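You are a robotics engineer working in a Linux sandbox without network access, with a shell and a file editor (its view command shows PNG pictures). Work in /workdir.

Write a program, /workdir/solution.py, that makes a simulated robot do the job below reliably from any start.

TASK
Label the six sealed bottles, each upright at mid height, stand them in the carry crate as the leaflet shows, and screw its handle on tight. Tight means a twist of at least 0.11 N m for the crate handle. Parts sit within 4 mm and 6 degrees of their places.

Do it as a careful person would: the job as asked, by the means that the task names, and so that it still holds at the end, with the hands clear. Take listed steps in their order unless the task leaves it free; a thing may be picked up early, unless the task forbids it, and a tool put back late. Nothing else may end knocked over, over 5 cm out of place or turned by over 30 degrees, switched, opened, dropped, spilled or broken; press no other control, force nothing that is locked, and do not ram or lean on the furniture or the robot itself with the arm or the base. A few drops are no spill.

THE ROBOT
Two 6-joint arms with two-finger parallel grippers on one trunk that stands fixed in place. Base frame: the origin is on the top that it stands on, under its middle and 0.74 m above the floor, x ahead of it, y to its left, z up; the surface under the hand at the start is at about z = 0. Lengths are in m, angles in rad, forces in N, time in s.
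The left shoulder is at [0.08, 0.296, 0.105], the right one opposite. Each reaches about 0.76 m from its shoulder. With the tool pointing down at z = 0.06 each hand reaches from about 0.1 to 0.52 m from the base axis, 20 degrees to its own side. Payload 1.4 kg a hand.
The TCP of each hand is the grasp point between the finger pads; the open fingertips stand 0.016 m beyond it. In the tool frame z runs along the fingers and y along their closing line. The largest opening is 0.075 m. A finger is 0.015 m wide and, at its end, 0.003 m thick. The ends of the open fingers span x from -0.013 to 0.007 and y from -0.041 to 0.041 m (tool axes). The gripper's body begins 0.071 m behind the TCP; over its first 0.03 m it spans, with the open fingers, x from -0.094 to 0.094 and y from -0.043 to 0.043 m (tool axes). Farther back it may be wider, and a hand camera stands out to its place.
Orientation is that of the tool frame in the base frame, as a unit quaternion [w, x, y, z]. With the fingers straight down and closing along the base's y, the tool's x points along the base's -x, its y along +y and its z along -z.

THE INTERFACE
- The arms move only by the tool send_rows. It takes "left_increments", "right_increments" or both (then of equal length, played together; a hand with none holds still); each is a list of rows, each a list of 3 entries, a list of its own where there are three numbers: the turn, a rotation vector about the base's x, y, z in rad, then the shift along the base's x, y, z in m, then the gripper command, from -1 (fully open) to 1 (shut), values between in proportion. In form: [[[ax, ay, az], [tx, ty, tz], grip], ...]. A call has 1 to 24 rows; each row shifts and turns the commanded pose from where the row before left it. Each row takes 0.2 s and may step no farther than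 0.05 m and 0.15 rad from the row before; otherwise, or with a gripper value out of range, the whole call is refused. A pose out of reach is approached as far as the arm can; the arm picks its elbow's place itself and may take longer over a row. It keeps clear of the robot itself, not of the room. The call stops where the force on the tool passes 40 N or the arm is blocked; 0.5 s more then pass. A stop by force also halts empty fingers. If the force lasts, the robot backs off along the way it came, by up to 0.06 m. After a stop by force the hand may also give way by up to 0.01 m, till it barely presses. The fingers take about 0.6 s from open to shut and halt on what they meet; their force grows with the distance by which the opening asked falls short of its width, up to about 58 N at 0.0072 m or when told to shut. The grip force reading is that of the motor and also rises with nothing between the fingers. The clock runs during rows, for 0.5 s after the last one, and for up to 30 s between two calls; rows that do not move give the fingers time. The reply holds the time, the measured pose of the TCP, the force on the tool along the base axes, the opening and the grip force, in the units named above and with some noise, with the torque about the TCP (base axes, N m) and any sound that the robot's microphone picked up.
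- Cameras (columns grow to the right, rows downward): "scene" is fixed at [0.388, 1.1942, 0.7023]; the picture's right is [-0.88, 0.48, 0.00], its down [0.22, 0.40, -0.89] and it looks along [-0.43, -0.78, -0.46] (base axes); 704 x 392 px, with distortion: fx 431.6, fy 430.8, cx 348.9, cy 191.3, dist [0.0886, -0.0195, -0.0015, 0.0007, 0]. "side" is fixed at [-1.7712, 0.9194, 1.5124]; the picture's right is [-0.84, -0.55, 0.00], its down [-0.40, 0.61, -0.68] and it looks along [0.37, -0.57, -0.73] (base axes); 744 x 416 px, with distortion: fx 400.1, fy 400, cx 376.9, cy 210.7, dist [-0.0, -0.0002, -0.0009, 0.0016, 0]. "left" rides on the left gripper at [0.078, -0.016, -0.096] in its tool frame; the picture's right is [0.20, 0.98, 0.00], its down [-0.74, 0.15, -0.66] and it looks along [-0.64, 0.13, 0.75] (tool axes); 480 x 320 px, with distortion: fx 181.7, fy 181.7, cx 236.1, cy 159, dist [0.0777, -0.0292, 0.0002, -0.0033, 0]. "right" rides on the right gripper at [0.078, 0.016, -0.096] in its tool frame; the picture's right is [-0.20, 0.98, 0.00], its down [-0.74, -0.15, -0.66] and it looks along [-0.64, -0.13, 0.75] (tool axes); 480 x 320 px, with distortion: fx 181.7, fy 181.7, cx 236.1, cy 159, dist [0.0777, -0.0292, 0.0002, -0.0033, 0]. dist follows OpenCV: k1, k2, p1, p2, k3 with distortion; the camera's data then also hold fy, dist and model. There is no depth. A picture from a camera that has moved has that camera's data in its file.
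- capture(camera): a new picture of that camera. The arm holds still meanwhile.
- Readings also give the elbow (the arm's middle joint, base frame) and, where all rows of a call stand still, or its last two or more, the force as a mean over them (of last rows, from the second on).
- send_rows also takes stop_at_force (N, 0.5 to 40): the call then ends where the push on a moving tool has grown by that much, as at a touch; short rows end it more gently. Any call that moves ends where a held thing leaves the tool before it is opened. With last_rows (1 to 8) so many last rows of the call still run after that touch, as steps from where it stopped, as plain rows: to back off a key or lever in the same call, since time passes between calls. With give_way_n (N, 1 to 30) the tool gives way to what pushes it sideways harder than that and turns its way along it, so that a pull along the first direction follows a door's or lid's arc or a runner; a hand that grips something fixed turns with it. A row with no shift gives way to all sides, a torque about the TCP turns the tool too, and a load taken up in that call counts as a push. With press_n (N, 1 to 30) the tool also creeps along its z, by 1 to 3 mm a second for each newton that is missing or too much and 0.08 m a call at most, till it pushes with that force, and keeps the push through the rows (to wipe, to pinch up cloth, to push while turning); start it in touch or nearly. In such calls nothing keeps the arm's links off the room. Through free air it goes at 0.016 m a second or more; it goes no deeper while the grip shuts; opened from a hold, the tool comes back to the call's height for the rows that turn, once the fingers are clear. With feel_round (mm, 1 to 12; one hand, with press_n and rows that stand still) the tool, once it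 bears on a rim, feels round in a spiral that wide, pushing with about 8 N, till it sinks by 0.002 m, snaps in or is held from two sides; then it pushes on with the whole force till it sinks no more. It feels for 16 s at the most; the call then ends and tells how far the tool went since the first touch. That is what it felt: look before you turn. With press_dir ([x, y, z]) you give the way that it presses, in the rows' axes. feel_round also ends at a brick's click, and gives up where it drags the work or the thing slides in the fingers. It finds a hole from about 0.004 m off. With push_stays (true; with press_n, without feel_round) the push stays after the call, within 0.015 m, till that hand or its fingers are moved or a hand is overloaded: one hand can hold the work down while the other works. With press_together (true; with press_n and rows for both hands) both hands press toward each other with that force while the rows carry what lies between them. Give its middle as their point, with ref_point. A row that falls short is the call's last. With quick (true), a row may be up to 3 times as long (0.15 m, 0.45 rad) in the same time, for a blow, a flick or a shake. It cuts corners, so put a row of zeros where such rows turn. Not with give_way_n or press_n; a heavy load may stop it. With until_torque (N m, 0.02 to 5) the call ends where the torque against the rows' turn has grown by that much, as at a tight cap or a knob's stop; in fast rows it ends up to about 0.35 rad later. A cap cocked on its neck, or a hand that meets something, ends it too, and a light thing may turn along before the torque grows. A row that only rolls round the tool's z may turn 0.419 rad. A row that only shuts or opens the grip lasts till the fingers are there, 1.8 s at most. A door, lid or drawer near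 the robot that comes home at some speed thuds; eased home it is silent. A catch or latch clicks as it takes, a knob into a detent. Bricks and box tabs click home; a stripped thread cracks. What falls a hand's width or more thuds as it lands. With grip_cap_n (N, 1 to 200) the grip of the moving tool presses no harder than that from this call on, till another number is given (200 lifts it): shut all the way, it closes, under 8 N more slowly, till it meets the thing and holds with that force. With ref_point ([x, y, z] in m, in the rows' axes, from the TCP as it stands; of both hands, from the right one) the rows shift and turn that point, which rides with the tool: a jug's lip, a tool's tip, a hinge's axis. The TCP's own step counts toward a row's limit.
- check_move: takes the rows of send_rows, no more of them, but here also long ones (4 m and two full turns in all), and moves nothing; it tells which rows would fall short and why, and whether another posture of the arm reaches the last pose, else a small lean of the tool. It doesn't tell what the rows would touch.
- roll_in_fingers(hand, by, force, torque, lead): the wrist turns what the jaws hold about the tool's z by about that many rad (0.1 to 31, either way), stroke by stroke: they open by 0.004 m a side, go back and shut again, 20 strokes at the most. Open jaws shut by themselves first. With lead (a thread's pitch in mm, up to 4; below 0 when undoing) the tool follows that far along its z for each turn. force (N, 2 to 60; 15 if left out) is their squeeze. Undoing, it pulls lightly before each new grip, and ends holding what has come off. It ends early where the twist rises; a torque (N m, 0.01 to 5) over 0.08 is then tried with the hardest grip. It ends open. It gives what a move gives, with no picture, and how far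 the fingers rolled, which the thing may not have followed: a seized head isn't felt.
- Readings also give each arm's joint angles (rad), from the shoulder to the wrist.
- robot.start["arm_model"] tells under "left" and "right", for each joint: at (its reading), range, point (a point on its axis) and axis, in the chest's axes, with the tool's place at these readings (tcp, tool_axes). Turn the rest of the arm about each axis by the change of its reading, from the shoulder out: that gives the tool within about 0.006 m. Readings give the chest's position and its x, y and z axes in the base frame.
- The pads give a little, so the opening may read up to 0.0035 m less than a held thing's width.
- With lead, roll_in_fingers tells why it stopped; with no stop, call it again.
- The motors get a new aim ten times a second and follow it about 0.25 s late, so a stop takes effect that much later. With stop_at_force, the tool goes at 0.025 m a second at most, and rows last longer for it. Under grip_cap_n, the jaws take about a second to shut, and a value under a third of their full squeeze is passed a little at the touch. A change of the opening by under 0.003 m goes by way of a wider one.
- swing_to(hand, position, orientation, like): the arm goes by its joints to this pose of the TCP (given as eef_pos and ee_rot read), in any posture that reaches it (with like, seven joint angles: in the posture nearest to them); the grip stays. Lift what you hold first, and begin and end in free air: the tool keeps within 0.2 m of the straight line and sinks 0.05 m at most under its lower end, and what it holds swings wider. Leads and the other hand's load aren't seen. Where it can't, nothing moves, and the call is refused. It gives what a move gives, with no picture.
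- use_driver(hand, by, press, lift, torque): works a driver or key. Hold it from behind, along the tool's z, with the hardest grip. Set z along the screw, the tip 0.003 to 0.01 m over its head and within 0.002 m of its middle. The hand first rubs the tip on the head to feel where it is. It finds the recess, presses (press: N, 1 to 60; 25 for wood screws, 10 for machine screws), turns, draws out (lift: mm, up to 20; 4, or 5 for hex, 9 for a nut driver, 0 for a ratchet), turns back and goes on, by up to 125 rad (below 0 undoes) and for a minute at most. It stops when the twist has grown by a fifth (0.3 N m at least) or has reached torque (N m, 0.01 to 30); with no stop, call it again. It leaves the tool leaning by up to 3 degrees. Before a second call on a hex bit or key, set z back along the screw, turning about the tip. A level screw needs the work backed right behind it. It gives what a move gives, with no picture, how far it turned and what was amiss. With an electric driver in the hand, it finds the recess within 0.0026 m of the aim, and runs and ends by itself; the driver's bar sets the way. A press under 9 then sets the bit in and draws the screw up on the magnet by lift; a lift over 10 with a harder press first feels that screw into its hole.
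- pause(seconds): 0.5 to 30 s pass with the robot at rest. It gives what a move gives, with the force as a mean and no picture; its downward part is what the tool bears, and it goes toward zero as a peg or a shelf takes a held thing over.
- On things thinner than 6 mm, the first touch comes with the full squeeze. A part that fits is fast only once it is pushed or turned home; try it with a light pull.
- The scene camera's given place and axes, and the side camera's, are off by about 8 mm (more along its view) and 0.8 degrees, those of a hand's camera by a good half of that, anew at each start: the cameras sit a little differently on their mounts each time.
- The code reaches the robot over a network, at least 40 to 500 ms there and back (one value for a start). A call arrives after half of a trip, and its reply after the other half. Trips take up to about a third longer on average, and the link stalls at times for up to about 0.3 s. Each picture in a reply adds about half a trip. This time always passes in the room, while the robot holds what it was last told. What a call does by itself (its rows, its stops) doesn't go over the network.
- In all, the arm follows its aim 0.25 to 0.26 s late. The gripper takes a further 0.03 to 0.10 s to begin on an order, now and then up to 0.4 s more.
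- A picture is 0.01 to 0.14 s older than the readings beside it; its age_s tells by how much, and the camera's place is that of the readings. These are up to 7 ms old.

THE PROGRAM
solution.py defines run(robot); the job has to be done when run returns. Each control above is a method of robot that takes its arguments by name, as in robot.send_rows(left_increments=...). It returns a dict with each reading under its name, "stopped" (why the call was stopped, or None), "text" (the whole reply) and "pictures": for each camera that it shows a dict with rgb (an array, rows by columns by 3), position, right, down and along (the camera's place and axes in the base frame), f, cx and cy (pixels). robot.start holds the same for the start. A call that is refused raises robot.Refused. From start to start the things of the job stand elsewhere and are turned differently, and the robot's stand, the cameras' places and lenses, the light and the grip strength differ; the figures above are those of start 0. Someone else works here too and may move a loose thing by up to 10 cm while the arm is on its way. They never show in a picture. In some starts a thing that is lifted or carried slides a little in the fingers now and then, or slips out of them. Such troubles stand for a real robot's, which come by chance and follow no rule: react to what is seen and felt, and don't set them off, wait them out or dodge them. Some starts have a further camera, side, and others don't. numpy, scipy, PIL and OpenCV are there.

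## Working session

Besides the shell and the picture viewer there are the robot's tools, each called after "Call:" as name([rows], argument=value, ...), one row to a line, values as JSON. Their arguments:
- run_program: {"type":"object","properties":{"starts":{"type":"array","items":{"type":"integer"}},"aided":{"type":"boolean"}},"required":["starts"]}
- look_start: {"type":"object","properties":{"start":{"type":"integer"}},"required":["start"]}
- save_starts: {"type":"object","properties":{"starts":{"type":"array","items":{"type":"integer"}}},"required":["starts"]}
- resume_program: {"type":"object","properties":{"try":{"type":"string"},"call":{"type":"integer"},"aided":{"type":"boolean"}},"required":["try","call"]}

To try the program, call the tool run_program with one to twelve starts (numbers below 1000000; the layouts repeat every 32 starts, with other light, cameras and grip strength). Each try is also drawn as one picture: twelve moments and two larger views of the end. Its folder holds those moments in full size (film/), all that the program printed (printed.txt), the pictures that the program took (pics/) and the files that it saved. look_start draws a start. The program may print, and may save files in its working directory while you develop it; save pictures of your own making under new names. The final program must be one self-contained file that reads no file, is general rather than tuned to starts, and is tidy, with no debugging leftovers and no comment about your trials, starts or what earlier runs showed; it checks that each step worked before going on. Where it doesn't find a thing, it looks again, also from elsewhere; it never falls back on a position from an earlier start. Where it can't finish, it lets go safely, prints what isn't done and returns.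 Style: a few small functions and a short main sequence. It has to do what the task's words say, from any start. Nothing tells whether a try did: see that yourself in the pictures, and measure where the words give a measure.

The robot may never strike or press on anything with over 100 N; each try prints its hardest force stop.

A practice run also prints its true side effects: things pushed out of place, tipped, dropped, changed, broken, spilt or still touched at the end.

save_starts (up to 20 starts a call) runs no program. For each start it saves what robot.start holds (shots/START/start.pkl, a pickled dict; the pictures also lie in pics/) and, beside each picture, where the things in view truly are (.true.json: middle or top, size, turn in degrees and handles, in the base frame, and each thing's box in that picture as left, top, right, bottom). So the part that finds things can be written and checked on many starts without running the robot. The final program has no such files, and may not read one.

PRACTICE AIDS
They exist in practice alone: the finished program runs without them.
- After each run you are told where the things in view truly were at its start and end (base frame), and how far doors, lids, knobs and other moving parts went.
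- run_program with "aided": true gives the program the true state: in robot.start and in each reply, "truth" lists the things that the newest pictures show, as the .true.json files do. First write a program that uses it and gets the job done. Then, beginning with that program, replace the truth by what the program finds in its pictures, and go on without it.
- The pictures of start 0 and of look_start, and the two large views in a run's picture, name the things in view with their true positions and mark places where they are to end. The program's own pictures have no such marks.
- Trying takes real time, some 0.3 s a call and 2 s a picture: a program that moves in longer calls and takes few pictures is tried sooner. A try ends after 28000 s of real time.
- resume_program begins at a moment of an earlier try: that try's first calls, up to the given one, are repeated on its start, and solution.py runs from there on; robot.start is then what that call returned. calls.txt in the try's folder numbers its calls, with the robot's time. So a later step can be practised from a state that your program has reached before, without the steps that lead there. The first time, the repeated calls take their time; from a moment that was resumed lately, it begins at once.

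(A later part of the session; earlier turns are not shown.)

```bash
cd /workdir; ls; wc -l src/*; ls dev
```

```text
dev
pics
runs
shots
solution.py
src
start0
tmp
  155 src/a_base.py
  140 src/b_shapes.py
  250 src/c_vision.py
  179 src/d_search.py
  257 src/e_motion.py
  151 src/f_survey.py
  215 src/g_bottles.py
  151 src/h_labels.py
  106 src/i_crate.py
  149 src/j_handle.py
    9 src/k_main.py
 1762 total
__pycache__
ba.py
build.py
cols.py
common.py
dry.py
dv.py
ed.py
errfit.py
evalcal.py
evaldet.py
fit009.py
geom.py
harness.py
kin.py
kin0.py
lib.py
mklay.py
outline_fit.py
outline_fit2.py
par.py
plan.py
rd.py
rec.py
rs.sh
show.py
survey028.py
sv.py
t1.py
t10.py
t11.py
t12.py
t13.py
t14.py
t15.py
t16.py
t17.py
t18.py
t19.py
t2.py
t20.py
t21.py
t3.py
t4.py
t5.py
t6.py
t7.py
t8.py
t9.py
topv.py
truecal.py
view.py
vis.py
```

```bash
cd /workdir; cat src/a_base.py src/b_shapes.py
```

```text
"""Label six bottles, stand them in the carry crate and screw its handle on.

The left arm does the job and looks with its own camera. Poses are 4 x 4
matrices in the base frame; lengths are in m and angles in rad.
"""
from itertools import combinations, product
from types import SimpleNamespace as Plan

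import cv2
import numpy as np
from scipy.spatial.transform import Rotation

DEG = np.pi / 180
MM = 0.001


class Setback(Exception):
    """A step did not work; the table has to be looked at again."""


# ---------------------------------------------------------------- geometry

def turn(axis, angle):
    """Rotation about x, y or z (0, 1, 2) as a pose; angle may be an array."""
    j, k = (axis + 1) % 3, (axis + 2) % 3
    T = np.zeros(np.shape(angle) + (4, 4))
    T[..., axis, axis] = T[..., 3, 3] = 1
    T[..., j, j] = T[..., k, k] = np.cos(angle)
    T[..., k, j], T[..., j, k] = np.sin(angle), -np.sin(angle)
    return T


def shift(x=0.0, y=0.0, z=0.0):
    T = np.eye(4)
    T[:3, 3] = x, y, z
    return T


def twist(v):
    """Pose from a shift and a rotation vector."""
    T = shift(*v[:3])
    T[:3, :3] = cv2.Rodrigues(np.array(v[3:6], float))[0]
    return T


def inv(T):
    return np.linalg.inv(T)


def apply(T, points):
    return np.asarray(points) @ T[:3, :3].T + T[:3, 3]


def unit(v):
    return v / (np.linalg.norm(v, axis=-1, keepdims=True) + 1e-12)


def wrap(angle):
    return (angle + np.pi) % (2 * np.pi) - np.pi


def heading(v):
    return np.arctan2(v[1], v[0])


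def on_table(x, y, yaw=0.0):
    return shift(x, y) @ turn(2, yaw)


def about(point, T):
    """The move T with point as its origin."""
    return shift(*point) @ T @ shift(*-point)


def step_between(A, B):
    """Shift and rotation vector, along the base's axes, that take A to B."""
    return B[:3, 3] - A[:3, 3], Rotation.from_matrix(B[:3, :3] @ A[:3, :3].T).as_rotvec()


def least_squares(residuals, x, prior, sigma, scale, rounds=6):
    """One linearised, outlier-proof step of a fit that is tied to a prior."""
    r = residuals(x)
    J = np.array([(residuals(x + 1e-5 * e) - r) / 1e-5 for e in np.eye(len(x))]).T
    d, tie = np.zeros(len(x)), 1 / np.asarray(sigma) ** 2
    for _ in range(rounds):
        weighted = J.T / (1 + ((r + J @ d) / scale) ** 2)
        d = -np.linalg.solve(weighted @ J + np.diag(tie), weighted @ r + (x - prior) * tie)
    return x + d, r + J @ d


# -------------------------------------------------------------- kinematics

SIDE = {"left": 1, "right": -1}
BASE = np.array([0.06, 0.3])
Q_LOW = np.array([-2.583, -1.536, 0.35, -1.536, 0.035, -2.059])
Q_HIGH = np.array([3.019, 2.059, 3.054, 1.536, 3.107, 2.059])
UPPER, FORE, CRANK, WRIST = 0.264, 0.245, 0.06, 0.074
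TCP = shift(0.044, 0, 0.1663)


def link_frames(q, side=1):
    """Frames of upper arm, forearm, wrist and tool; q may hold many postures."""
    q = np.moveaxis(np.asarray(q, float), -1, 0)
    upper = shift(BASE[0], BASE[1] * side, 0.105) @ turn(2, -side * q[0]) @ shift(0.02) @ turn(1, q[1])
    fore = upper @ shift(z=UPPER) @ turn(1, q[2])
    wrist = fore @ shift(-CRANK, 0, FORE) @ turn(1, q[3])
    hand = wrist @ shift(z=WRIST) @ turn(0, -side * q[4]) @ turn(1, q[5]) @ turn(0, side * np.pi / 2)
    return upper, fore, wrist, hand @ TCP


def fk(q, side=1):
    return link_frames(q, side)[-1]


def ik(T, side=1):
    """Joint angles for a tool pose; NaN where the arm is too short."""
    centre = T[:3, 3] - T[:3, :3] @ TCP[:3, 3] - [BASE[0], BASE[1] * side, 0.105]
    M = turn(2, -heading(centre)) @ T @ turn(0, -side * np.pi / 2)
    lean = np.arctan2(-side * M[0, 1], -side * M[2, 1])
    x = np.hypot(*centre[:2]) - 0.02 - WRIST * np.sin(lean)
    z = centre[2] - WRIST * np.cos(lean)
    fore = np.hypot(CRANK, FORE)
    c = (x * x + z * z - UPPER ** 2 - fore ** 2) / (2 * UPPER * fore)
    bend = np.arccos(c) if abs(c) <= 1 else np.nan
    q2 = np.arctan2(x, z) - np.arctan2(fore * np.sin(bend), UPPER + fore * c)
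    q3 = bend + np.arctan2(CRANK, FORE)
    return np.array([-side * heading(centre), q2, q3, wrap(lean - q2 - q3),
                     np.arccos(np.clip(M[1, 1], -1, 1)), np.arctan2(-side * M[1, 0], side * M[1, 2])])


def joint_room(q):
    """Angle left to the nearest joint limit; below zero when out of reach."""
    return np.nan_to_num(np.minimum(q - Q_LOW, Q_HIGH - q), nan=-1.0).min(-1)


def tool_pose(point, yaw, pitch=0.0, roll=0.0):
    """Fingers down, facing along yaw, then swung forward by pitch and rolled."""
    return shift(*point) @ turn(2, yaw) @ turn(1, np.pi - pitch) @ turn(2, roll)


def facing(T):
    """The yaw of a tool pose."""
    return heading(T[:3, 1]) - np.pi / 2


def bearing(point):
    return heading(point[:2] - BASE)


def reach(point):
    return np.linalg.norm(point[:2] - BASE)


def polar(angle, radius, z):
    return np.array([*(BASE + radius * np.array([np.cos(angle), np.sin(angle)])), z])
# ------------------------------------------------------------------ shapes

def patch(x, y, z=0.0):
    """Points that fill a level rectangle given by its spans in mm."""
    return MM * np.array([[u, v, z] for u in np.arange(x[0], x[1] + 1, 4) for v in np.arange(y[0], y[1] + 1, 4)])


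def stroke(a, b, spacing=0.005):
    """Points along an edge, each followed by the edge's direction."""
    a, b = np.array(a, float), np.array(b, float)
    n = max(2, int(np.linalg.norm(b - a) / spacing))
    return np.c_[a + np.outer((np.arange(n) + 0.5) / n, b - a), np.tile(unit(b - a), (n, 1))]


def ring(radius, z, n=32):
    a = np.arange(n) * 2 * np.pi / n
    return np.c_[radius * np.cos(a), radius * np.sin(a), z + 0 * a, -np.sin(a), np.cos(a), 0 * a]


def carried(T, edges):
    return np.c_[apply(T, edges[:, :3]), edges[:, 3:] @ T[:3, :3].T]


class Solid:
    """A box, or a cylinder round the z axis, given by its spans in mm."""

    def __init__(self, x, y, z, is_round=False):
        self.low, self.high = np.sort([x, y, z]).T * MM
        self.is_round = is_round

    def edges(self, eye):
        if self.is_round:
            r, (z0, z1) = self.high[0], (self.low[2], self.high[2])
            spread = np.arccos(min(1, r / np.hypot(*eye[:2])))
            flanks = [r * np.array([np.cos(a), np.sin(a)]) for a in heading(eye) + np.array([spread, -spread])]
            return np.vstack([ring(r, z0), ring(r, z1)] + [stroke([*f, z0], [*f, z1], 0.004) for f in flanks])
        corners = [np.where(c, self.high, self.low) for c in np.ndindex(2, 2, 2)]
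        return np.vstack([stroke(a, b) for a, b in combinations(corners, 2)
                          if (a != b).sum() == 1 and np.linalg.norm(a - b) > 0.005])

    def hides(self, points, eye, grow):
        d = eye - points + 1e-9
        a, b = (self.low - grow - points) / d, (self.high + grow - points) / d
        near, far = np.minimum(a, b).max(1), np.maximum(a, b).min(1)
        if self.is_round:
            p, d = points[:, :2], d[:, :2]
            t = -(p * d).sum(1) / (d * d).sum(1)
            inside = (self.high[0] + grow) ** 2 - ((p + t[:, None] * d) ** 2).sum(1)
            half = np.sqrt(np.maximum(inside, 0) / (d * d).sum(1))
            near, far = np.maximum(near, t - half), np.minimum(far, t + half)
        return np.minimum(far, 1) > np.maximum(near, 0)

    def distance(self, points):
        out = abs(points - (self.low + self.high) / 2) - (self.high - self.low) / 2
        if self.is_round:
            out = np.stack([np.hypot(points[..., 0], points[..., 1]) - self.high[0], out[..., 2]], -1)
        return np.linalg.norm(np.maximum(out, 0), axis=-1) + np.minimum(out.max(-1), 0)


def cylinder(radius, z):
    return Solid((-radius, radius), (-radius, radius), z, True)


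def slab(x, y, z):
    return Solid((-x, x), (-y, y), z)


class Shape:
    """What a thing looks like (solids, further edges, a hue at some points) and the room it takes."""

    def __init__(self, solids, bulk=None, lines=(), tint=None, soft=None):
        self.solids, self.bulk, self.lines, self.tint, self.soft = solids, bulk or solids, list(lines), tint, soft
        self.middle = (np.min([s.low for s in self.bulk], 0) + np.max([s.high for s in self.bulk], 0)) / 2

    def edges(self, eye):
        edges = np.vstack([s.edges(eye) for s in self.solids] + self.lines)
        hidden = [s.hides(edges[:, :3], eye, -0.0001) for s in self.solids]
        return edges[~np.any(hidden + [edges[:, 2] == self.soft], 0)]


class Thing:
    def __init__(self, shape, pose, colour=None):
        self.shape, self.pose, self.colour = shape, pose, colour
        self.labelled = self.spin_known = False

    @property
    def middle(self):
        return apply(self.pose, self.shape.middle)

    @property
    def upright(self):
        return self.pose[2, 2] > 0.7

    @property
    def place(self):
        return self.pose[:3, 3]

    def point(self, x=0.0, y=0.0, z=0.0):
        return apply(self.pose, [x, y, z])

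    def distance(self, points):
        local = apply(inv(self.pose), points)
        return np.min([s.distance(local) for s in self.shape.bulk], 0)

    def hides(self, points, eye):
        back = inv(self.pose)
        return np.any([s.hides(apply(back, points), apply(back, eye), 0.002) for s in self.shape.bulk], 0)


def label_edges():
    """A label is a shell round the y axis with the bottle's radius; its crown is the origin."""
    a = np.linspace(-0.76, 0.76, 12)
    arc = np.c_[0.0252 * np.sin(a), 0 * a, 0.0252 * (np.cos(a) - 1), np.cos(a), 0 * a, -np.sin(a)]
    half = np.vstack([carried(shift(y=-0.02), arc), stroke([0.0185, -0.02, -0.008], [0.0185, 0.02, -0.008], 0.003)])
    return np.vstack([half, carried(turn(2, np.pi), half)])


def vee_edges(x):
    return np.vstack([stroke([u, 0, 0.0067], [u, y, 0.0285]) for u in (x - 0.006, x + 0.006) for y in (-0.029, 0.029)])


SIGNS = (1, -1)
CAP_HEIGHT, LABEL_HEIGHT, RIM, STUD = 0.149, 0.075, 0.045, 0.062
SLOTS = [shift(x, y, 0.046) for x in (-0.033, 0.033) for y in (-0.055, 0, 0.055)]
CELLS = [on_table(x, 0.0355 * s, s * np.pi / 2) @ shift(z=0.003) for s in SIGNS for x in (-0.056, 0, 0.056)]
BOTTLE = Shape([cylinder(23.6, (2, 115)), cylinder(16.35, (137.4, 156.8))], [cylinder(25, (0, 128)), cylinder(17, (128, 157))],
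               tint=("dark", np.vstack([ring(0.012, 0.142, 8), ring(0.012, 0.152, 8)])[:, :3]), soft=115 * MM)
LABEL = Shape([], [slab(19, 20, (-8, 0))], [label_edges()], ("white", patch((-12, 12), (-16, 16), -1)))
RACK = Shape([slab(60, 88.5, (0, 8))] + [Solid((29 * s, 37 * s), (-81.5, 81.5), (8, 44.5)) for s in SIGNS])
CRADLE = Shape([slab(75, 36, (0, 6)), Solid((-74, -66), (-20, 20), (6, 35))]
               + [Solid((x - 6, x + 6), (29 * s, 33.6 * s), (6, 28.5)) for x in (-50.7, 35) for s in SIGNS],
               [slab(75, 36, (0, 6)), Solid((-74, -44), (-34, 34), (6, 35)), Solid((29, 41), (-34, 34), (6, 30))],
               [vee_edges(-0.0507), vee_edges(0.035)], ("wood", patch((-68, 68), (-30, 30), 6)))
CRATE = Shape([slab(85, 64, (0, 3)), slab(83, 8, (3, 45)), cylinder(4, (45, 62))]
              + [Solid((82.5 * s, 86.3 * s), (-65.7, 65.7), (3, 45)) for s in SIGNS]
              + [Solid((-86.3, 86.3), (62 * s, 65.7 * s), (3, 45)) for s in SIGNS]
              + [Solid((27 * s, 29 * s), (-62, 62), (3, 45)) for s in SIGNS],
              [slab(86.3, 65.7, (0, 45)), cylinder(4, (45, 62))], tint=("white", patch((-80, 80), (-60, 60), 45)))
HANDLE = Shape([cylinder(6.5, (0, 138)), slab(29, 7.5, (138, 156))], tint=("red", stroke([0, 0, 0.05], [0, 0, 0.15])[:, :3]))
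STAND = Shape([cylinder(30, (0, 9)), cylinder(18, (9, 40))])
```

```bash
cd /workdir; cat src/c_vision.py src/d_search.py
```

```text
# ------------------------------------------------------------------ camera

def camera_pose(right, down, along, position):
    U, _, V = np.linalg.svd(np.array([right, down, along], float).T)
    T = shift(*position)
    T[:3, :3] = U @ V
    return T


MOUNT = camera_pose([0.2025, 0.9793, 0], [-0.7385, 0.1527, -0.6567], [-0.6431, 0.1331, 0.7542],
                    [0.078, -0.0162, -0.0966])
FINGER = np.array([[7.5, 22.3, -50], [7.1, 6.6, -11], [6.9, 2.2, 15],
                   [-6.8, 0, 15.8], [-19.6, 0, 0], [-45.1, 0, -37]]) * MM


def gripper_outline(gap):
    """Edges of the gripper against the background, in tool axes."""
    def part(a, b):
        return stroke(0.9 * a + 0.1 * b, 0.9 * b + 0.1 * a, 0.0025)
    near, far = (FINGER + [0, gap / 2, 0]) * [1, -1, 1], FINGER + [0, gap / 2, 0]
    edges = [part(np.array([0.6, -4, -68.8]) * MM, np.array([0.6, -26, -68.8]) * MM),
             part(far[0] + [-0.0006, 0, -0.018], far[0] + [-0.0006, 0, -0.005])]
    for a in (0, 1, 3, 4):
        edges += [part(far[a], far[a + 1]), part(near[a + 1], near[a])]
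    return np.vstack(edges)


def gripper_parts(gap):
    """Corner points of convex pieces that together cover the gripper."""
    levels = [(-7, 7.5, 2.5, 16), (-28, 7.5, 7, -11), (-55, 8, 23, -50), (-85, 16, 25, -58), (-85, 16, 25, -90)]
    cuts = [np.array([[x, y + gap / 2 / MM, z] for x in (back, front) for y in (0, width)]) * MM
            for back, front, width, z in levels]
    parts = [np.vstack(pair) * [1, s, 1] for pair in zip(cuts, cuts[1:]) for s in SIGNS]
    return parts + [np.array([[x, y, z] for x in (-40, 16) for y in (-45, 45) for z in (-60, -105)]) * MM]


def sample(image, pixels):
    """Image values at an array of pixel positions."""
    flat = pixels.reshape(-1, 2).astype(np.float32)
    padded = np.vstack([flat, np.zeros((-len(flat) % 256 + 256, 2), np.float32)]).reshape(-1, 256, 2)
    values = cv2.remap(image, padded, None, cv2.INTER_LINEAR, borderMode=cv2.BORDER_REPLICATE)
    return values.reshape(-1, *image.shape[2:])[:len(flat)].reshape(pixels.shape[:-1] + image.shape[2:])


class View:
    """A picture of the hand camera and where it was taken from."""

    def __init__(self, picture, gap):
        self.rgb, self.gap = np.asarray(picture["rgb"]), gap
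        self.smooth = cv2.GaussianBlur(self.rgb.astype(np.float32), (0, 0), 0.6)
        self.hues = hue_maps(self.smooth)
        self.focal = np.array([picture["f"], picture.get("fy", picture["f"])])
        self.centre = np.array([picture["cx"], picture["cy"]])
        self.dist = np.array(picture.get("dist", np.zeros(5)), float)
        self.q = ik(camera_pose(*(picture[k] for k in ("right", "down", "along", "position"))) @ inv(MOUNT))
        self.place(np.zeros(6), MOUNT)

    def place(self, offsets, mount):
        """Put the camera where the calibration says and mask out the gripper."""
        self.tool = fk(self.q + offsets)
        self.pose = self.tool @ mount
        self.eye, self.back = self.pose[:3, 3], inv(self.pose)
        mask = np.zeros(self.rgb.shape[:2], np.uint8)
        for part in gripper_parts(self.gap):
            cv2.fillConvexPoly(mask, cv2.convexHull(self.pixels(apply(inv(mount), part)).round().astype(np.int32)), 1)
        mask[[0, -1]] = mask[:, [0, -1]] = 1
        self.clear = 1 - cv2.dilate(mask, np.ones((5, 5))).astype(np.float32)

    def pixels(self, points):
        """Pixels of points given in the camera's axes."""
        xy = points[..., :2] / np.maximum(points[..., 2:], 1e-4)
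        xy = xy / np.maximum(1, np.linalg.norm(xy, axis=-1, keepdims=True) / 1.8)
        k1, k2, p1, p2, k3 = self.dist
        r2 = (xy ** 2).sum(-1, keepdims=True)
        skew = 2 * xy.prod(-1, keepdims=True) * [p1, p2] + (r2 + 2 * xy ** 2) * [p2, p1]
        return (xy * (1 + r2 * (k1 + r2 * (k2 + r2 * k3))) + skew) * self.focal + self.centre

    def project(self, points):
        return self.pixels(apply(self.back, points))

    def rays(self, pixels):
        """Directions of pixels in the camera's axes."""
        K = np.vstack([np.c_[np.diag(self.focal), self.centre], [0, 0, 1]])
        xy = cv2.undistortPoints(np.array(pixels, float).reshape(-1, 1, 2), K, self.dist)[:, 0]
        return unit(np.c_[xy, np.ones(len(xy))])

    def shows(self, points, others=()):
        seen = sample(self.clear, self.project(points)) > 0.9
        for other in others:
            seen &= ~other.hides(points, self.eye)
        return seen

    def normals(self, edges):
        at = self.project(edges[:, :3])
        along = unit(self.project(edges[:, :3] + 1e-4 * edges[:, 3:]) - at)
        return at, along[:, ::-1] * [-1, 1]

    def match(self, edges, span, image=None, least=6.0):
        """The strongest picture edge within span pixels of each model point: place, normal, found."""
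        at, normal = self.normals(edges)
        s = np.arange(-span - 1, span + 1.01, 0.5)
        across = at[:, None] + s[:, None] * normal[:, None]
        along = (normal[:, ::-1] * [1, -1])[:, None]
        values = sum(sample(self.smooth if image is None else image, across + k * along) for k in (-1, 0, 1)) / 3
        rise, s = values[:, 2:] - values[:, :-2], s[1:-1]
        strength = np.linalg.norm(rise, axis=2) if rise.ndim == 3 else rise
        k = np.clip(np.argmax(strength * (1 - 0.5 * (s / span) ** 2), 1), 1, len(s) - 2)
        a, b, c = (strength[np.arange(len(k)), k + j] for j in (-1, 0, 1))
        offset = s[k] + 0.5 * np.clip((a - c) / (2 * (a - 2 * b + c) - 1e-9), -1, 1)
        return at + offset[:, None] * normal, normal, (b > least) & (b >= a) & (b >= c)


# ------------------------------------------------------------- calibration

def find_mount(views):
    """Where the camera really sits, from the gripper's outline in the median picture."""
    view = views[0]
    median = np.median([v.smooth.mean(2) for v in views], 0).astype(np.float32)
    outline = gripper_outline(view.gap)
    world = carried(view.pose @ inv(MOUNT), outline)
    normal = view.normals(world)[1]
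    moves = (np.array(list(np.ndindex(21, 21, 21))) - 10) * 0.0016
    at = view.pixels(apply(inv(MOUNT), outline[:, :3] - moves[:, None]))
    contrast = np.log((sample(median, at + 2 * normal) + 10) / (sample(median, at - 2 * normal) + 10))
    x = np.r_[moves[np.clip(contrast, -0.5, 0.5).mean(1).argmax()], 0, 0, 0]

    def mount(x):
        return shift(*(MOUNT[:3, 3] + x[:3])) @ twist(np.r_[0, 0, 0, x[3:]]) @ shift(*-MOUNT[:3, 3]) @ MOUNT

    for span in (5, 3, 2, 2):
        at, normal, ok = view.match(carried(view.pose @ inv(mount(x)), outline), span, median, 3)
        x, _ = least_squares(lambda x: ((view.pixels(apply(inv(mount(x)), outline[:, :3])) - at) * normal).sum(1)[ok],
                             x, 0 * x, [0.008] * 3 + [0.01] * 3, span * 0.3)
    return mount(x)


def features(view):
    """Rays, descriptors and blueness of a view's features, with extra ones on the faint table top."""
    mask = cv2.erode(view.clear.astype(np.uint8), np.ones((9, 9)))
    colour = cv2.GaussianBlur(view.smooth, (0, 0), 1.5)
    blue = (colour[..., 2] > 1.12 * colour[..., 0]) & (colour[..., 2] > 60) & (colour[..., 2] < 235)
    blue = cv2.erode(blue.astype(np.uint8), np.ones((7, 7))) & mask
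    grey = cv2.cvtColor(view.rgb, cv2.COLOR_RGB2GRAY)
    points = cv2.SIFT_create(contrastThreshold=0.02).detect(grey, mask - blue)
    points += cv2.SIFT_create(contrastThreshold=0.003).detect(grey, blue)
    points, codes = cv2.SIFT_create().compute(grey, points)
    if len(points) < 3:
        return None
    at = np.array([p.pt for p in points])
    return view.rays(at), codes, sample(blue, at)


def feature_matches(views):
    """Rows of (view, other view, ray, other ray, on the table) for features that two views share."""
    found, rows = [features(view) for view in views], []
    for i, j in combinations(range(len(views)), 2):
        if found[i] and found[j] and views[i].pose[:3, 2] @ views[j].pose[:3, 2] > 0:
            (rays, codes, blue), (rays2, codes2, blue2) = found[i], found[j]
            rows += [[i, j, *rays[a.queryIdx], *rays2[a.trainIdx], blue[a.queryIdx] & blue2[a.trainIdx]]
                     for a, b in cv2.BFMatcher().knnMatch(codes, codes2, k=2) if a.distance < 0.75 * b.distance]
    return np.array(rows)


def calibrate(views):
    """Find the camera's mount and the errors of the joint readings; place the views."""
    mount = find_mount(views)
    for view in views:
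        view.place(np.zeros(6), mount)
    rows, q = feature_matches(views), np.array([v.q for v in views])
    first, second = rows[:, :2].T.astype(int)
    table = rows[:, 8] > 0
    usual = tool_pose([0.35, 0.25, 0.12], 0)

    def offsets(x):
        return ik(usual @ twist(x[:6])) - ik(usual)

    def misses(x):
        T = fk(q + offsets(x) + x[6:].reshape(-1, 6)) @ mount
        a = np.einsum("nij,nj->ni", T[first, :3, :3], rows[:, 2:5])
        b = np.einsum("nij,nj->ni", T[second, :3, :3], rows[:, 5:8])
        base = T[second, :3, 3] - T[first, :3, 3]
        ta, tb = np.cross(base, a), np.cross(base, b)
        skew = (a * tb).sum(1) / np.sqrt((ta ** 2 + tb ** 2).sum(1) + 1e-12)
        landed = unit(a * (T[first, 2, 3] / np.maximum(-a[:, 2], 0.05))[:, None] - base)
        slide = ((landed - b) * unit(np.cross(tb, b))).sum(1)
        return views[0].focal[0] * np.r_[skew, slide[table]]

    x = np.zeros(6 + q.size)
    for scale in (6, 4, 2.5, 1.5, 0.8, 0.5):
        sigma = np.r_[[0.002] * 3, [0.06] * 3, np.full(q.size, 0.002 if scale > 2 else 0.008)]
        x, _ = least_squares(misses, x, 0 * x, sigma, scale)
    for view, own in zip(views, x[6:].reshape(-1, 6)):
        view.place(offsets(x) + own, mount)
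    return offsets(x), mount


# ---------------------------------------------------------------- edge fit

def model_edges(view, parts, pose, others):
    """The edges of parts, given as (shape, place in the model), that a view shows; in the model's axes."""
    placed, shown = [Thing(shape, pose @ T) for shape, T in parts], []
    for thing, (shape, T) in zip(placed, parts):
        edges = carried(T, shape.edges(apply(inv(thing.pose), view.eye)))
        shown.append(edges[view.shows(apply(pose, edges[:, :3]), [*others, *(t for t in placed if t is not thing)])])
    return np.vstack(shown)


def fit_edges(views, parts, pose_of, sigma, spans, others=()):
    """Move a model onto the pictures' edges; pose_of turns the unknowns into its pose.

    Gives that pose and the share of the edges in view that are there.
    """
    x, hits = np.zeros(len(sigma)), 0.0
    for span in spans:
        pose = pose_of(x)
        shown = [(view, model_edges(view, parts, pose, others)) for view in views]
        found = [(view, edges[:, :3], *view.match(carried(pose, edges), span)) for view, edges in shown if len(edges)]
        if not found:
            break
        ok = np.concatenate([f[-1] for f in found])

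        def misses(x):
            T = pose_of(x)
            return np.concatenate([((v.project(apply(T, p)) - at) * n).sum(1) for v, p, at, n, _ in found])[ok]

        x, r = least_squares(misses, x, 0 * x, sigma, max(0.4, span * 0.2))
        hits = (abs(r) < 0.8).sum() / (len(ok) + 10)
    return pose_of(x), hits


def best_shift(view, parts, pose, others, width):
    """The shift along the table, within width, that lays a model's edges best on those of a picture."""
    edges = carried(pose, model_edges(view, parts, pose, others))
    if not len(edges):
        return np.zeros(3)
    moves = np.c_[(np.array(list(np.ndindex(21, 21))) - 10) * width / 10, np.zeros(441)]
    at, normal = view.project(edges[:, :3] + moves[:, None]), view.normals(edges)[1]
    rise = np.linalg.norm(sample(view.smooth, at + 1.5 * normal) - sample(view.smooth, at - 1.5 * normal), axis=2)
    support = (sample(view.clear, at) * rise / (rise + 30)).mean(1)
    return moves[np.argmax(support * (1 - 0.1 * (moves ** 2).sum(1) / width ** 2))]


def fit_thing(views, thing, others, parts=None, width=0.02):
    """The small move that brings a thing onto its image, and the share of its edges that are there."""
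    parts = parts or [(thing.shape, np.eye(4))]
    start = best_shift(views[0], parts, thing.pose, others, width) if len(views) == 1 else np.zeros(3)
    spin = 1e-5 if thing.shape is BOTTLE and thing.upright else 0.08
    pose, hits = fit_edges(views, parts, lambda x: shift(*start) @ about(thing.middle, twist(x)) @ thing.pose,
                           [0.01, 0.01, 0.0015, 0.005, 0.005, spin], (4, 3, 2, 2, 1.5, 1.5), others)
    return pose @ inv(thing.pose), hits
# ------------------------------------------------------------------ search

HUES = ("white", "dark", "wood", "red", "amber", "green", "table")
CELL = 0.004
GRID = np.array([-0.2, -0.4]) + CELL * np.stack(np.meshgrid(np.arange(240), np.arange(340)), -1)
ABOVE = np.array([0, 1e-6, 5.0])
HALF_TURN, FULL_TURN = np.arange(0, 180, 5) * DEG, np.arange(0, 360, 6) * DEG


def hue_maps(image):
    """Per pixel, how much it has of each of the HUES."""
    h, s, v = np.moveaxis(cv2.cvtColor(image, cv2.COLOR_RGB2HSV), -1, 0)
    table = (abs(h - 208) < 20) & (s > 0.14) & (v > 75)
    maps = [(s < 0.13) & (v > 115),
            np.clip((150 - v) / 85, 0, 1) * (s < 0.35) * ~table,
            (abs(h - 29) < 11) & (abs(s - 0.4) < 0.2) & (v > 70),
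            (abs(h - 184) > 166) & (s > 0.42) & (v > 70),
            (0.6 * (abs(h - 46) < 22) * np.clip((s - 0.1) / 0.15, 0, 1) + 0.4 * (abs(h - 48) < 15) * (s > 0.42)) * (v > 55),
            (abs(h - 120) < 35) * np.clip((s - 0.12) / 0.16, 0, 1) * (v > 35),
            table]
    return {name: m.astype(np.float32) for name, m in zip(HUES, maps)}


def share(views, hue, points, others=()):
    """How much of what the views show of some points has a hue."""
    seen = np.concatenate([sample(v.hues[hue], v.project(points))[v.shows(points, others)] for v in views])
    return seen.sum() / (len(seen) + 0.3 * len(points))


class Overhead:
    """What the views agree on in level planes, as maps seen from above."""

    def __init__(self, views):
        self.views, self.levels = views, {}

    def level(self, z):
        """Mean over the views of each hue, and of the edges as doubled angles."""
        if z not in self.levels:
            total, count = 0, 0.7
            points = np.dstack([GRID + CELL / 2, np.full(GRID.shape[:2], z)])[::2, ::2]
            for view in self.views:
                at = cv2.resize(view.project(points).astype(np.float32), None, fx=2, fy=2)
                flat, clear, *colours = (cv2.remap(image, at, None, cv2.INTER_LINEAR)
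                                         for image in (view.smooth, view.clear, *view.hues.values()))
                edge = ((cv2.Sobel(flat, -1, 1, 0) + 1j * cv2.Sobel(flat, -1, 0, 1)) ** 2).mean(2)
                edge /= abs(edge) + 4000
                total, count = total + (clear > 0.9) * np.array(colours + [edge.real, edge.imag]), count + (clear > 0.9)
            self.levels[z] = dict(zip(HUES + ("cos", "sin"), (total / count).astype(np.float32)))
        return self.levels[z]

    def spread(self, layer, z, points, weights=1.0):
        """Map of the weighted mean of a layer over points that are placed at each cell."""
        cells = (points[:, :2] / CELL).round().astype(int)
        half = abs(cells).max() + 1
        kernel = np.zeros((2 * half + 1,) * 2, np.float32)
        np.add.at(kernel, (cells[:, 1] + half, cells[:, 0] + half), weights / len(points))
        return cv2.filter2D(self.level(z)[layer], -1, kernel, borderType=cv2.BORDER_CONSTANT)

    def hue(self, name, z, x=(0, 0), y=(0, 0), yaw=0.0):
        """Map of how much of a rectangle has a hue."""
        return np.clip(self.spread(name, z, apply(turn(2, yaw), patch(x, y))), 0, 1)

    def filled(self, name, z, *rectangle):
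        """The same, but the bare table showing there counts heavily against it."""
        return self.hue(name, z, *rectangle) * (1 - self.hue("table", z, *rectangle)) ** 3

    def outline(self, edges, z, yaw):
        """Map of how well a model's level edges near the height z fit."""
        edges = carried(turn(2, yaw), edges[(abs(edges[:, 2] - z) < 0.0075) & (abs(edges[:, 5]) < 0.7)])
        doubled = -unit(edges[:, 3:5]).dot([1, 1j]) ** 2
        return np.maximum(self.spread("cos", z, edges, doubled.real) + self.spread("sin", z, edges, doubled.imag), 0)


def peaks(top, score_at, yaws, count, near=None):
    """The best poses of a score map over all yaws: on the table, and no two close together."""
    maps = np.array([score_at(yaw) for yaw in yaws])
    best, found = maps.max(0) * np.minimum(top.hue("table", 0.006, (-100, 100), (-100, 100)), 0.15), []
    best *= np.linalg.norm(GRID - BASE, axis=2) < 0.67
    if near is not None:
        best *= np.linalg.norm(GRID - near[:2], axis=2) < 0.16
    for _ in range(count):
        i, j = np.unravel_index(best.argmax(), best.shape)
        found.append(on_table(*GRID[i, j], yaws[maps[:, i, j].argmax()]))
        best[np.linalg.norm(GRID - GRID[i, j], axis=2) < 0.035] = -1
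    return found


def crate_guesses(top, near=None):
    edges = CRATE.edges(ABOVE)
    return peaks(top, lambda yaw: top.outline(edges, 0.045, yaw) * (0.2 + top.hue("white", 0.03, (-80, 80), (-60, 60), yaw)),
                 HALF_TURN, 2, near)


def rack_guesses(top, near=None):
    edges = RACK.edges(ABOVE)
    edges = edges[(abs(edges[:, 0]) > 0.055) | (abs(edges[:, 1]) > 0.085)]
    return peaks(top, lambda yaw: top.outline(edges, 0.006, yaw)
                 * (0.05 + top.hue("dark", 0.006, (-56, 56), (-84, 84), yaw))
                 * (1 - top.hue("table", 0.006, (-56, 56), (-84, 84), yaw))
                 * np.prod([0.1 + top.hue("white", 0.045, x, (-72, 72), yaw) for x in ((-45, -21), (21, 45))], 0),
                 HALF_TURN, 3, near)


def cradle_guesses(top, near=None):
    edges = CRADLE.edges(ABOVE)
    return peaks(top, lambda yaw: (top.outline(edges, 0.006, yaw) + top.outline(edges, 0.03, yaw))
                 * top.hue("wood", 0.006, (-70, 70), (-32, 32), yaw), FULL_TURN, 2, near)


def handle_guesses(top, near=None):
    shaft = top.hue("red", 0.06) * top.hue("red", 0.09) * (0.2 + top.hue("wood", 0.03, (-8, 8), (-8, 8)))
    return peaks(top, lambda yaw: shaft * top.hue("red", 0.152, (-26, 26), (-4, 4), yaw), HALF_TURN, 2, near)


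def standing_guesses(top, colour):
    body = sum(top.filled(colour, z, (-8, 8), (-8, 8)) for z in (0.03, 0.06, 0.09)) / 3
    return peaks(top, lambda _: body * top.filled("dark", 0.152, (-8, 8), (-8, 8)), [0.0], 6)


def lying_guesses(top, colour):
    found = peaks(top, lambda yaw: top.filled(colour, 0.03, (-68, 28), (-16, 16), yaw)
                  * top.filled("dark", 0.03, (60, 76), (-8, 8), yaw), FULL_TURN[::2], 4)
    return [pose @ shift(-0.0785, 0, 0.028) @ turn(1, np.pi / 2) for pose in found]


def unhidden(view, things):
    """Mask of the pixels that show neither the gripper nor one of the bottles."""
    mask = view.clear.copy()
    for bottle in things:
        for rings in ([ring(0.026, 0), ring(0.026, 0.12), ring(0.016, 0.135)], [ring(0.018, 0.135), ring(0.018, 0.158)]):
            points = apply(view.back @ bottle.pose, np.vstack(rings)[:, :3])
            if points[:, 2].min() > 0.01:
                cv2.fillConvexPoly(mask, cv2.convexHull(view.pixels(points).round().astype(np.int32)), 0)
    return mask


def bottle_evidence(views, masks, colour, poses):
    """For each pose, how well a bottle there accounts for the colours in the masks, from -1 to 1."""
    heights = np.r_[0.015:0.106:0.015, 0.143, 0.152]
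    is_cap = np.repeat(heights > 0.13, 3)
    axis = poses[:, None, :3, 3] + heights[:, None] * poses[:, None, :3, 2]
    total, count = 0.0, 0.7
    for view, mask in zip(views, masks):
        aside = np.cross(poses[:, None, :3, 2], unit(axis - view.eye))
        side_on = np.where(is_cap, 1, (aside ** 2).sum(2).repeat(3, 1))
        aside = unit(aside) * np.where(heights > 0.13, 0.011, 0.017)[:, None]
        at = view.project(np.stack([axis - aside, axis, axis + aside], 2).reshape(len(poses), -1, 3))
        free, table = sample(mask, at) * side_on, sample(view.hues["table"], at)
        has = np.where(is_cap, sample(view.hues["dark"], at), sample(view.hues[colour], at))
        parts = np.c_[~is_cap / (~is_cap).sum(), is_cap / is_cap.sum()]
        total, count = total + (free * (1.5 * has - 0.5 - 1.5 * table)) @ parts, count + free @ parts
    return (total / count).min(1) * 0.3 + (total / count) @ [0.4, 0.3]


def best_nearby(views, masks, bottle):
    """The bottle moved to where the colours speak for it most, and how much they do."""
    lying = not bottle.upright
    moves = (np.array(list(np.ndindex(5, 5, 3 if lying else 1))) - [2, 2, lying]) * [0.004, 0.004, 0.08]
    poses = np.array([about(bottle.middle, on_table(*m)) @ bottle.pose for m in moves])
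    scores = bottle_evidence(views, masks, bottle.colour, poses) - 0.1 * lying
    return scores.max(), Thing(BOTTLE, poses[scores.argmax()], bottle.colour)


def find_bottles(top):
    """Up to three bottles of each colour, standing or lying; each explains its pixels away."""
    found, masks = [], [view.clear for view in top.views]
    options = [Thing(BOTTLE, pose, colour) for colour in ("amber", "green")
               for pose in standing_guesses(top, colour) + lying_guesses(top, colour)]
    while options:
        rated = sorted((best_nearby(top.views, masks, b) for b in options), key=lambda pair: -pair[0])
        score, best = rated[0]
        if score < 0.15:
            break
        found.append(best)
        masks = [unhidden(view, found) for view in top.views]
        full = sum(b.colour == best.colour for b in found) == 3
        options = [b for score, b in rated if score > -0.4 and not (full and b.colour == best.colour)
                   and best.distance(np.array([b.point(z=z) for z in np.arange(0.02, 0.15, 0.01)])).min() > 0.01]
    return found
```

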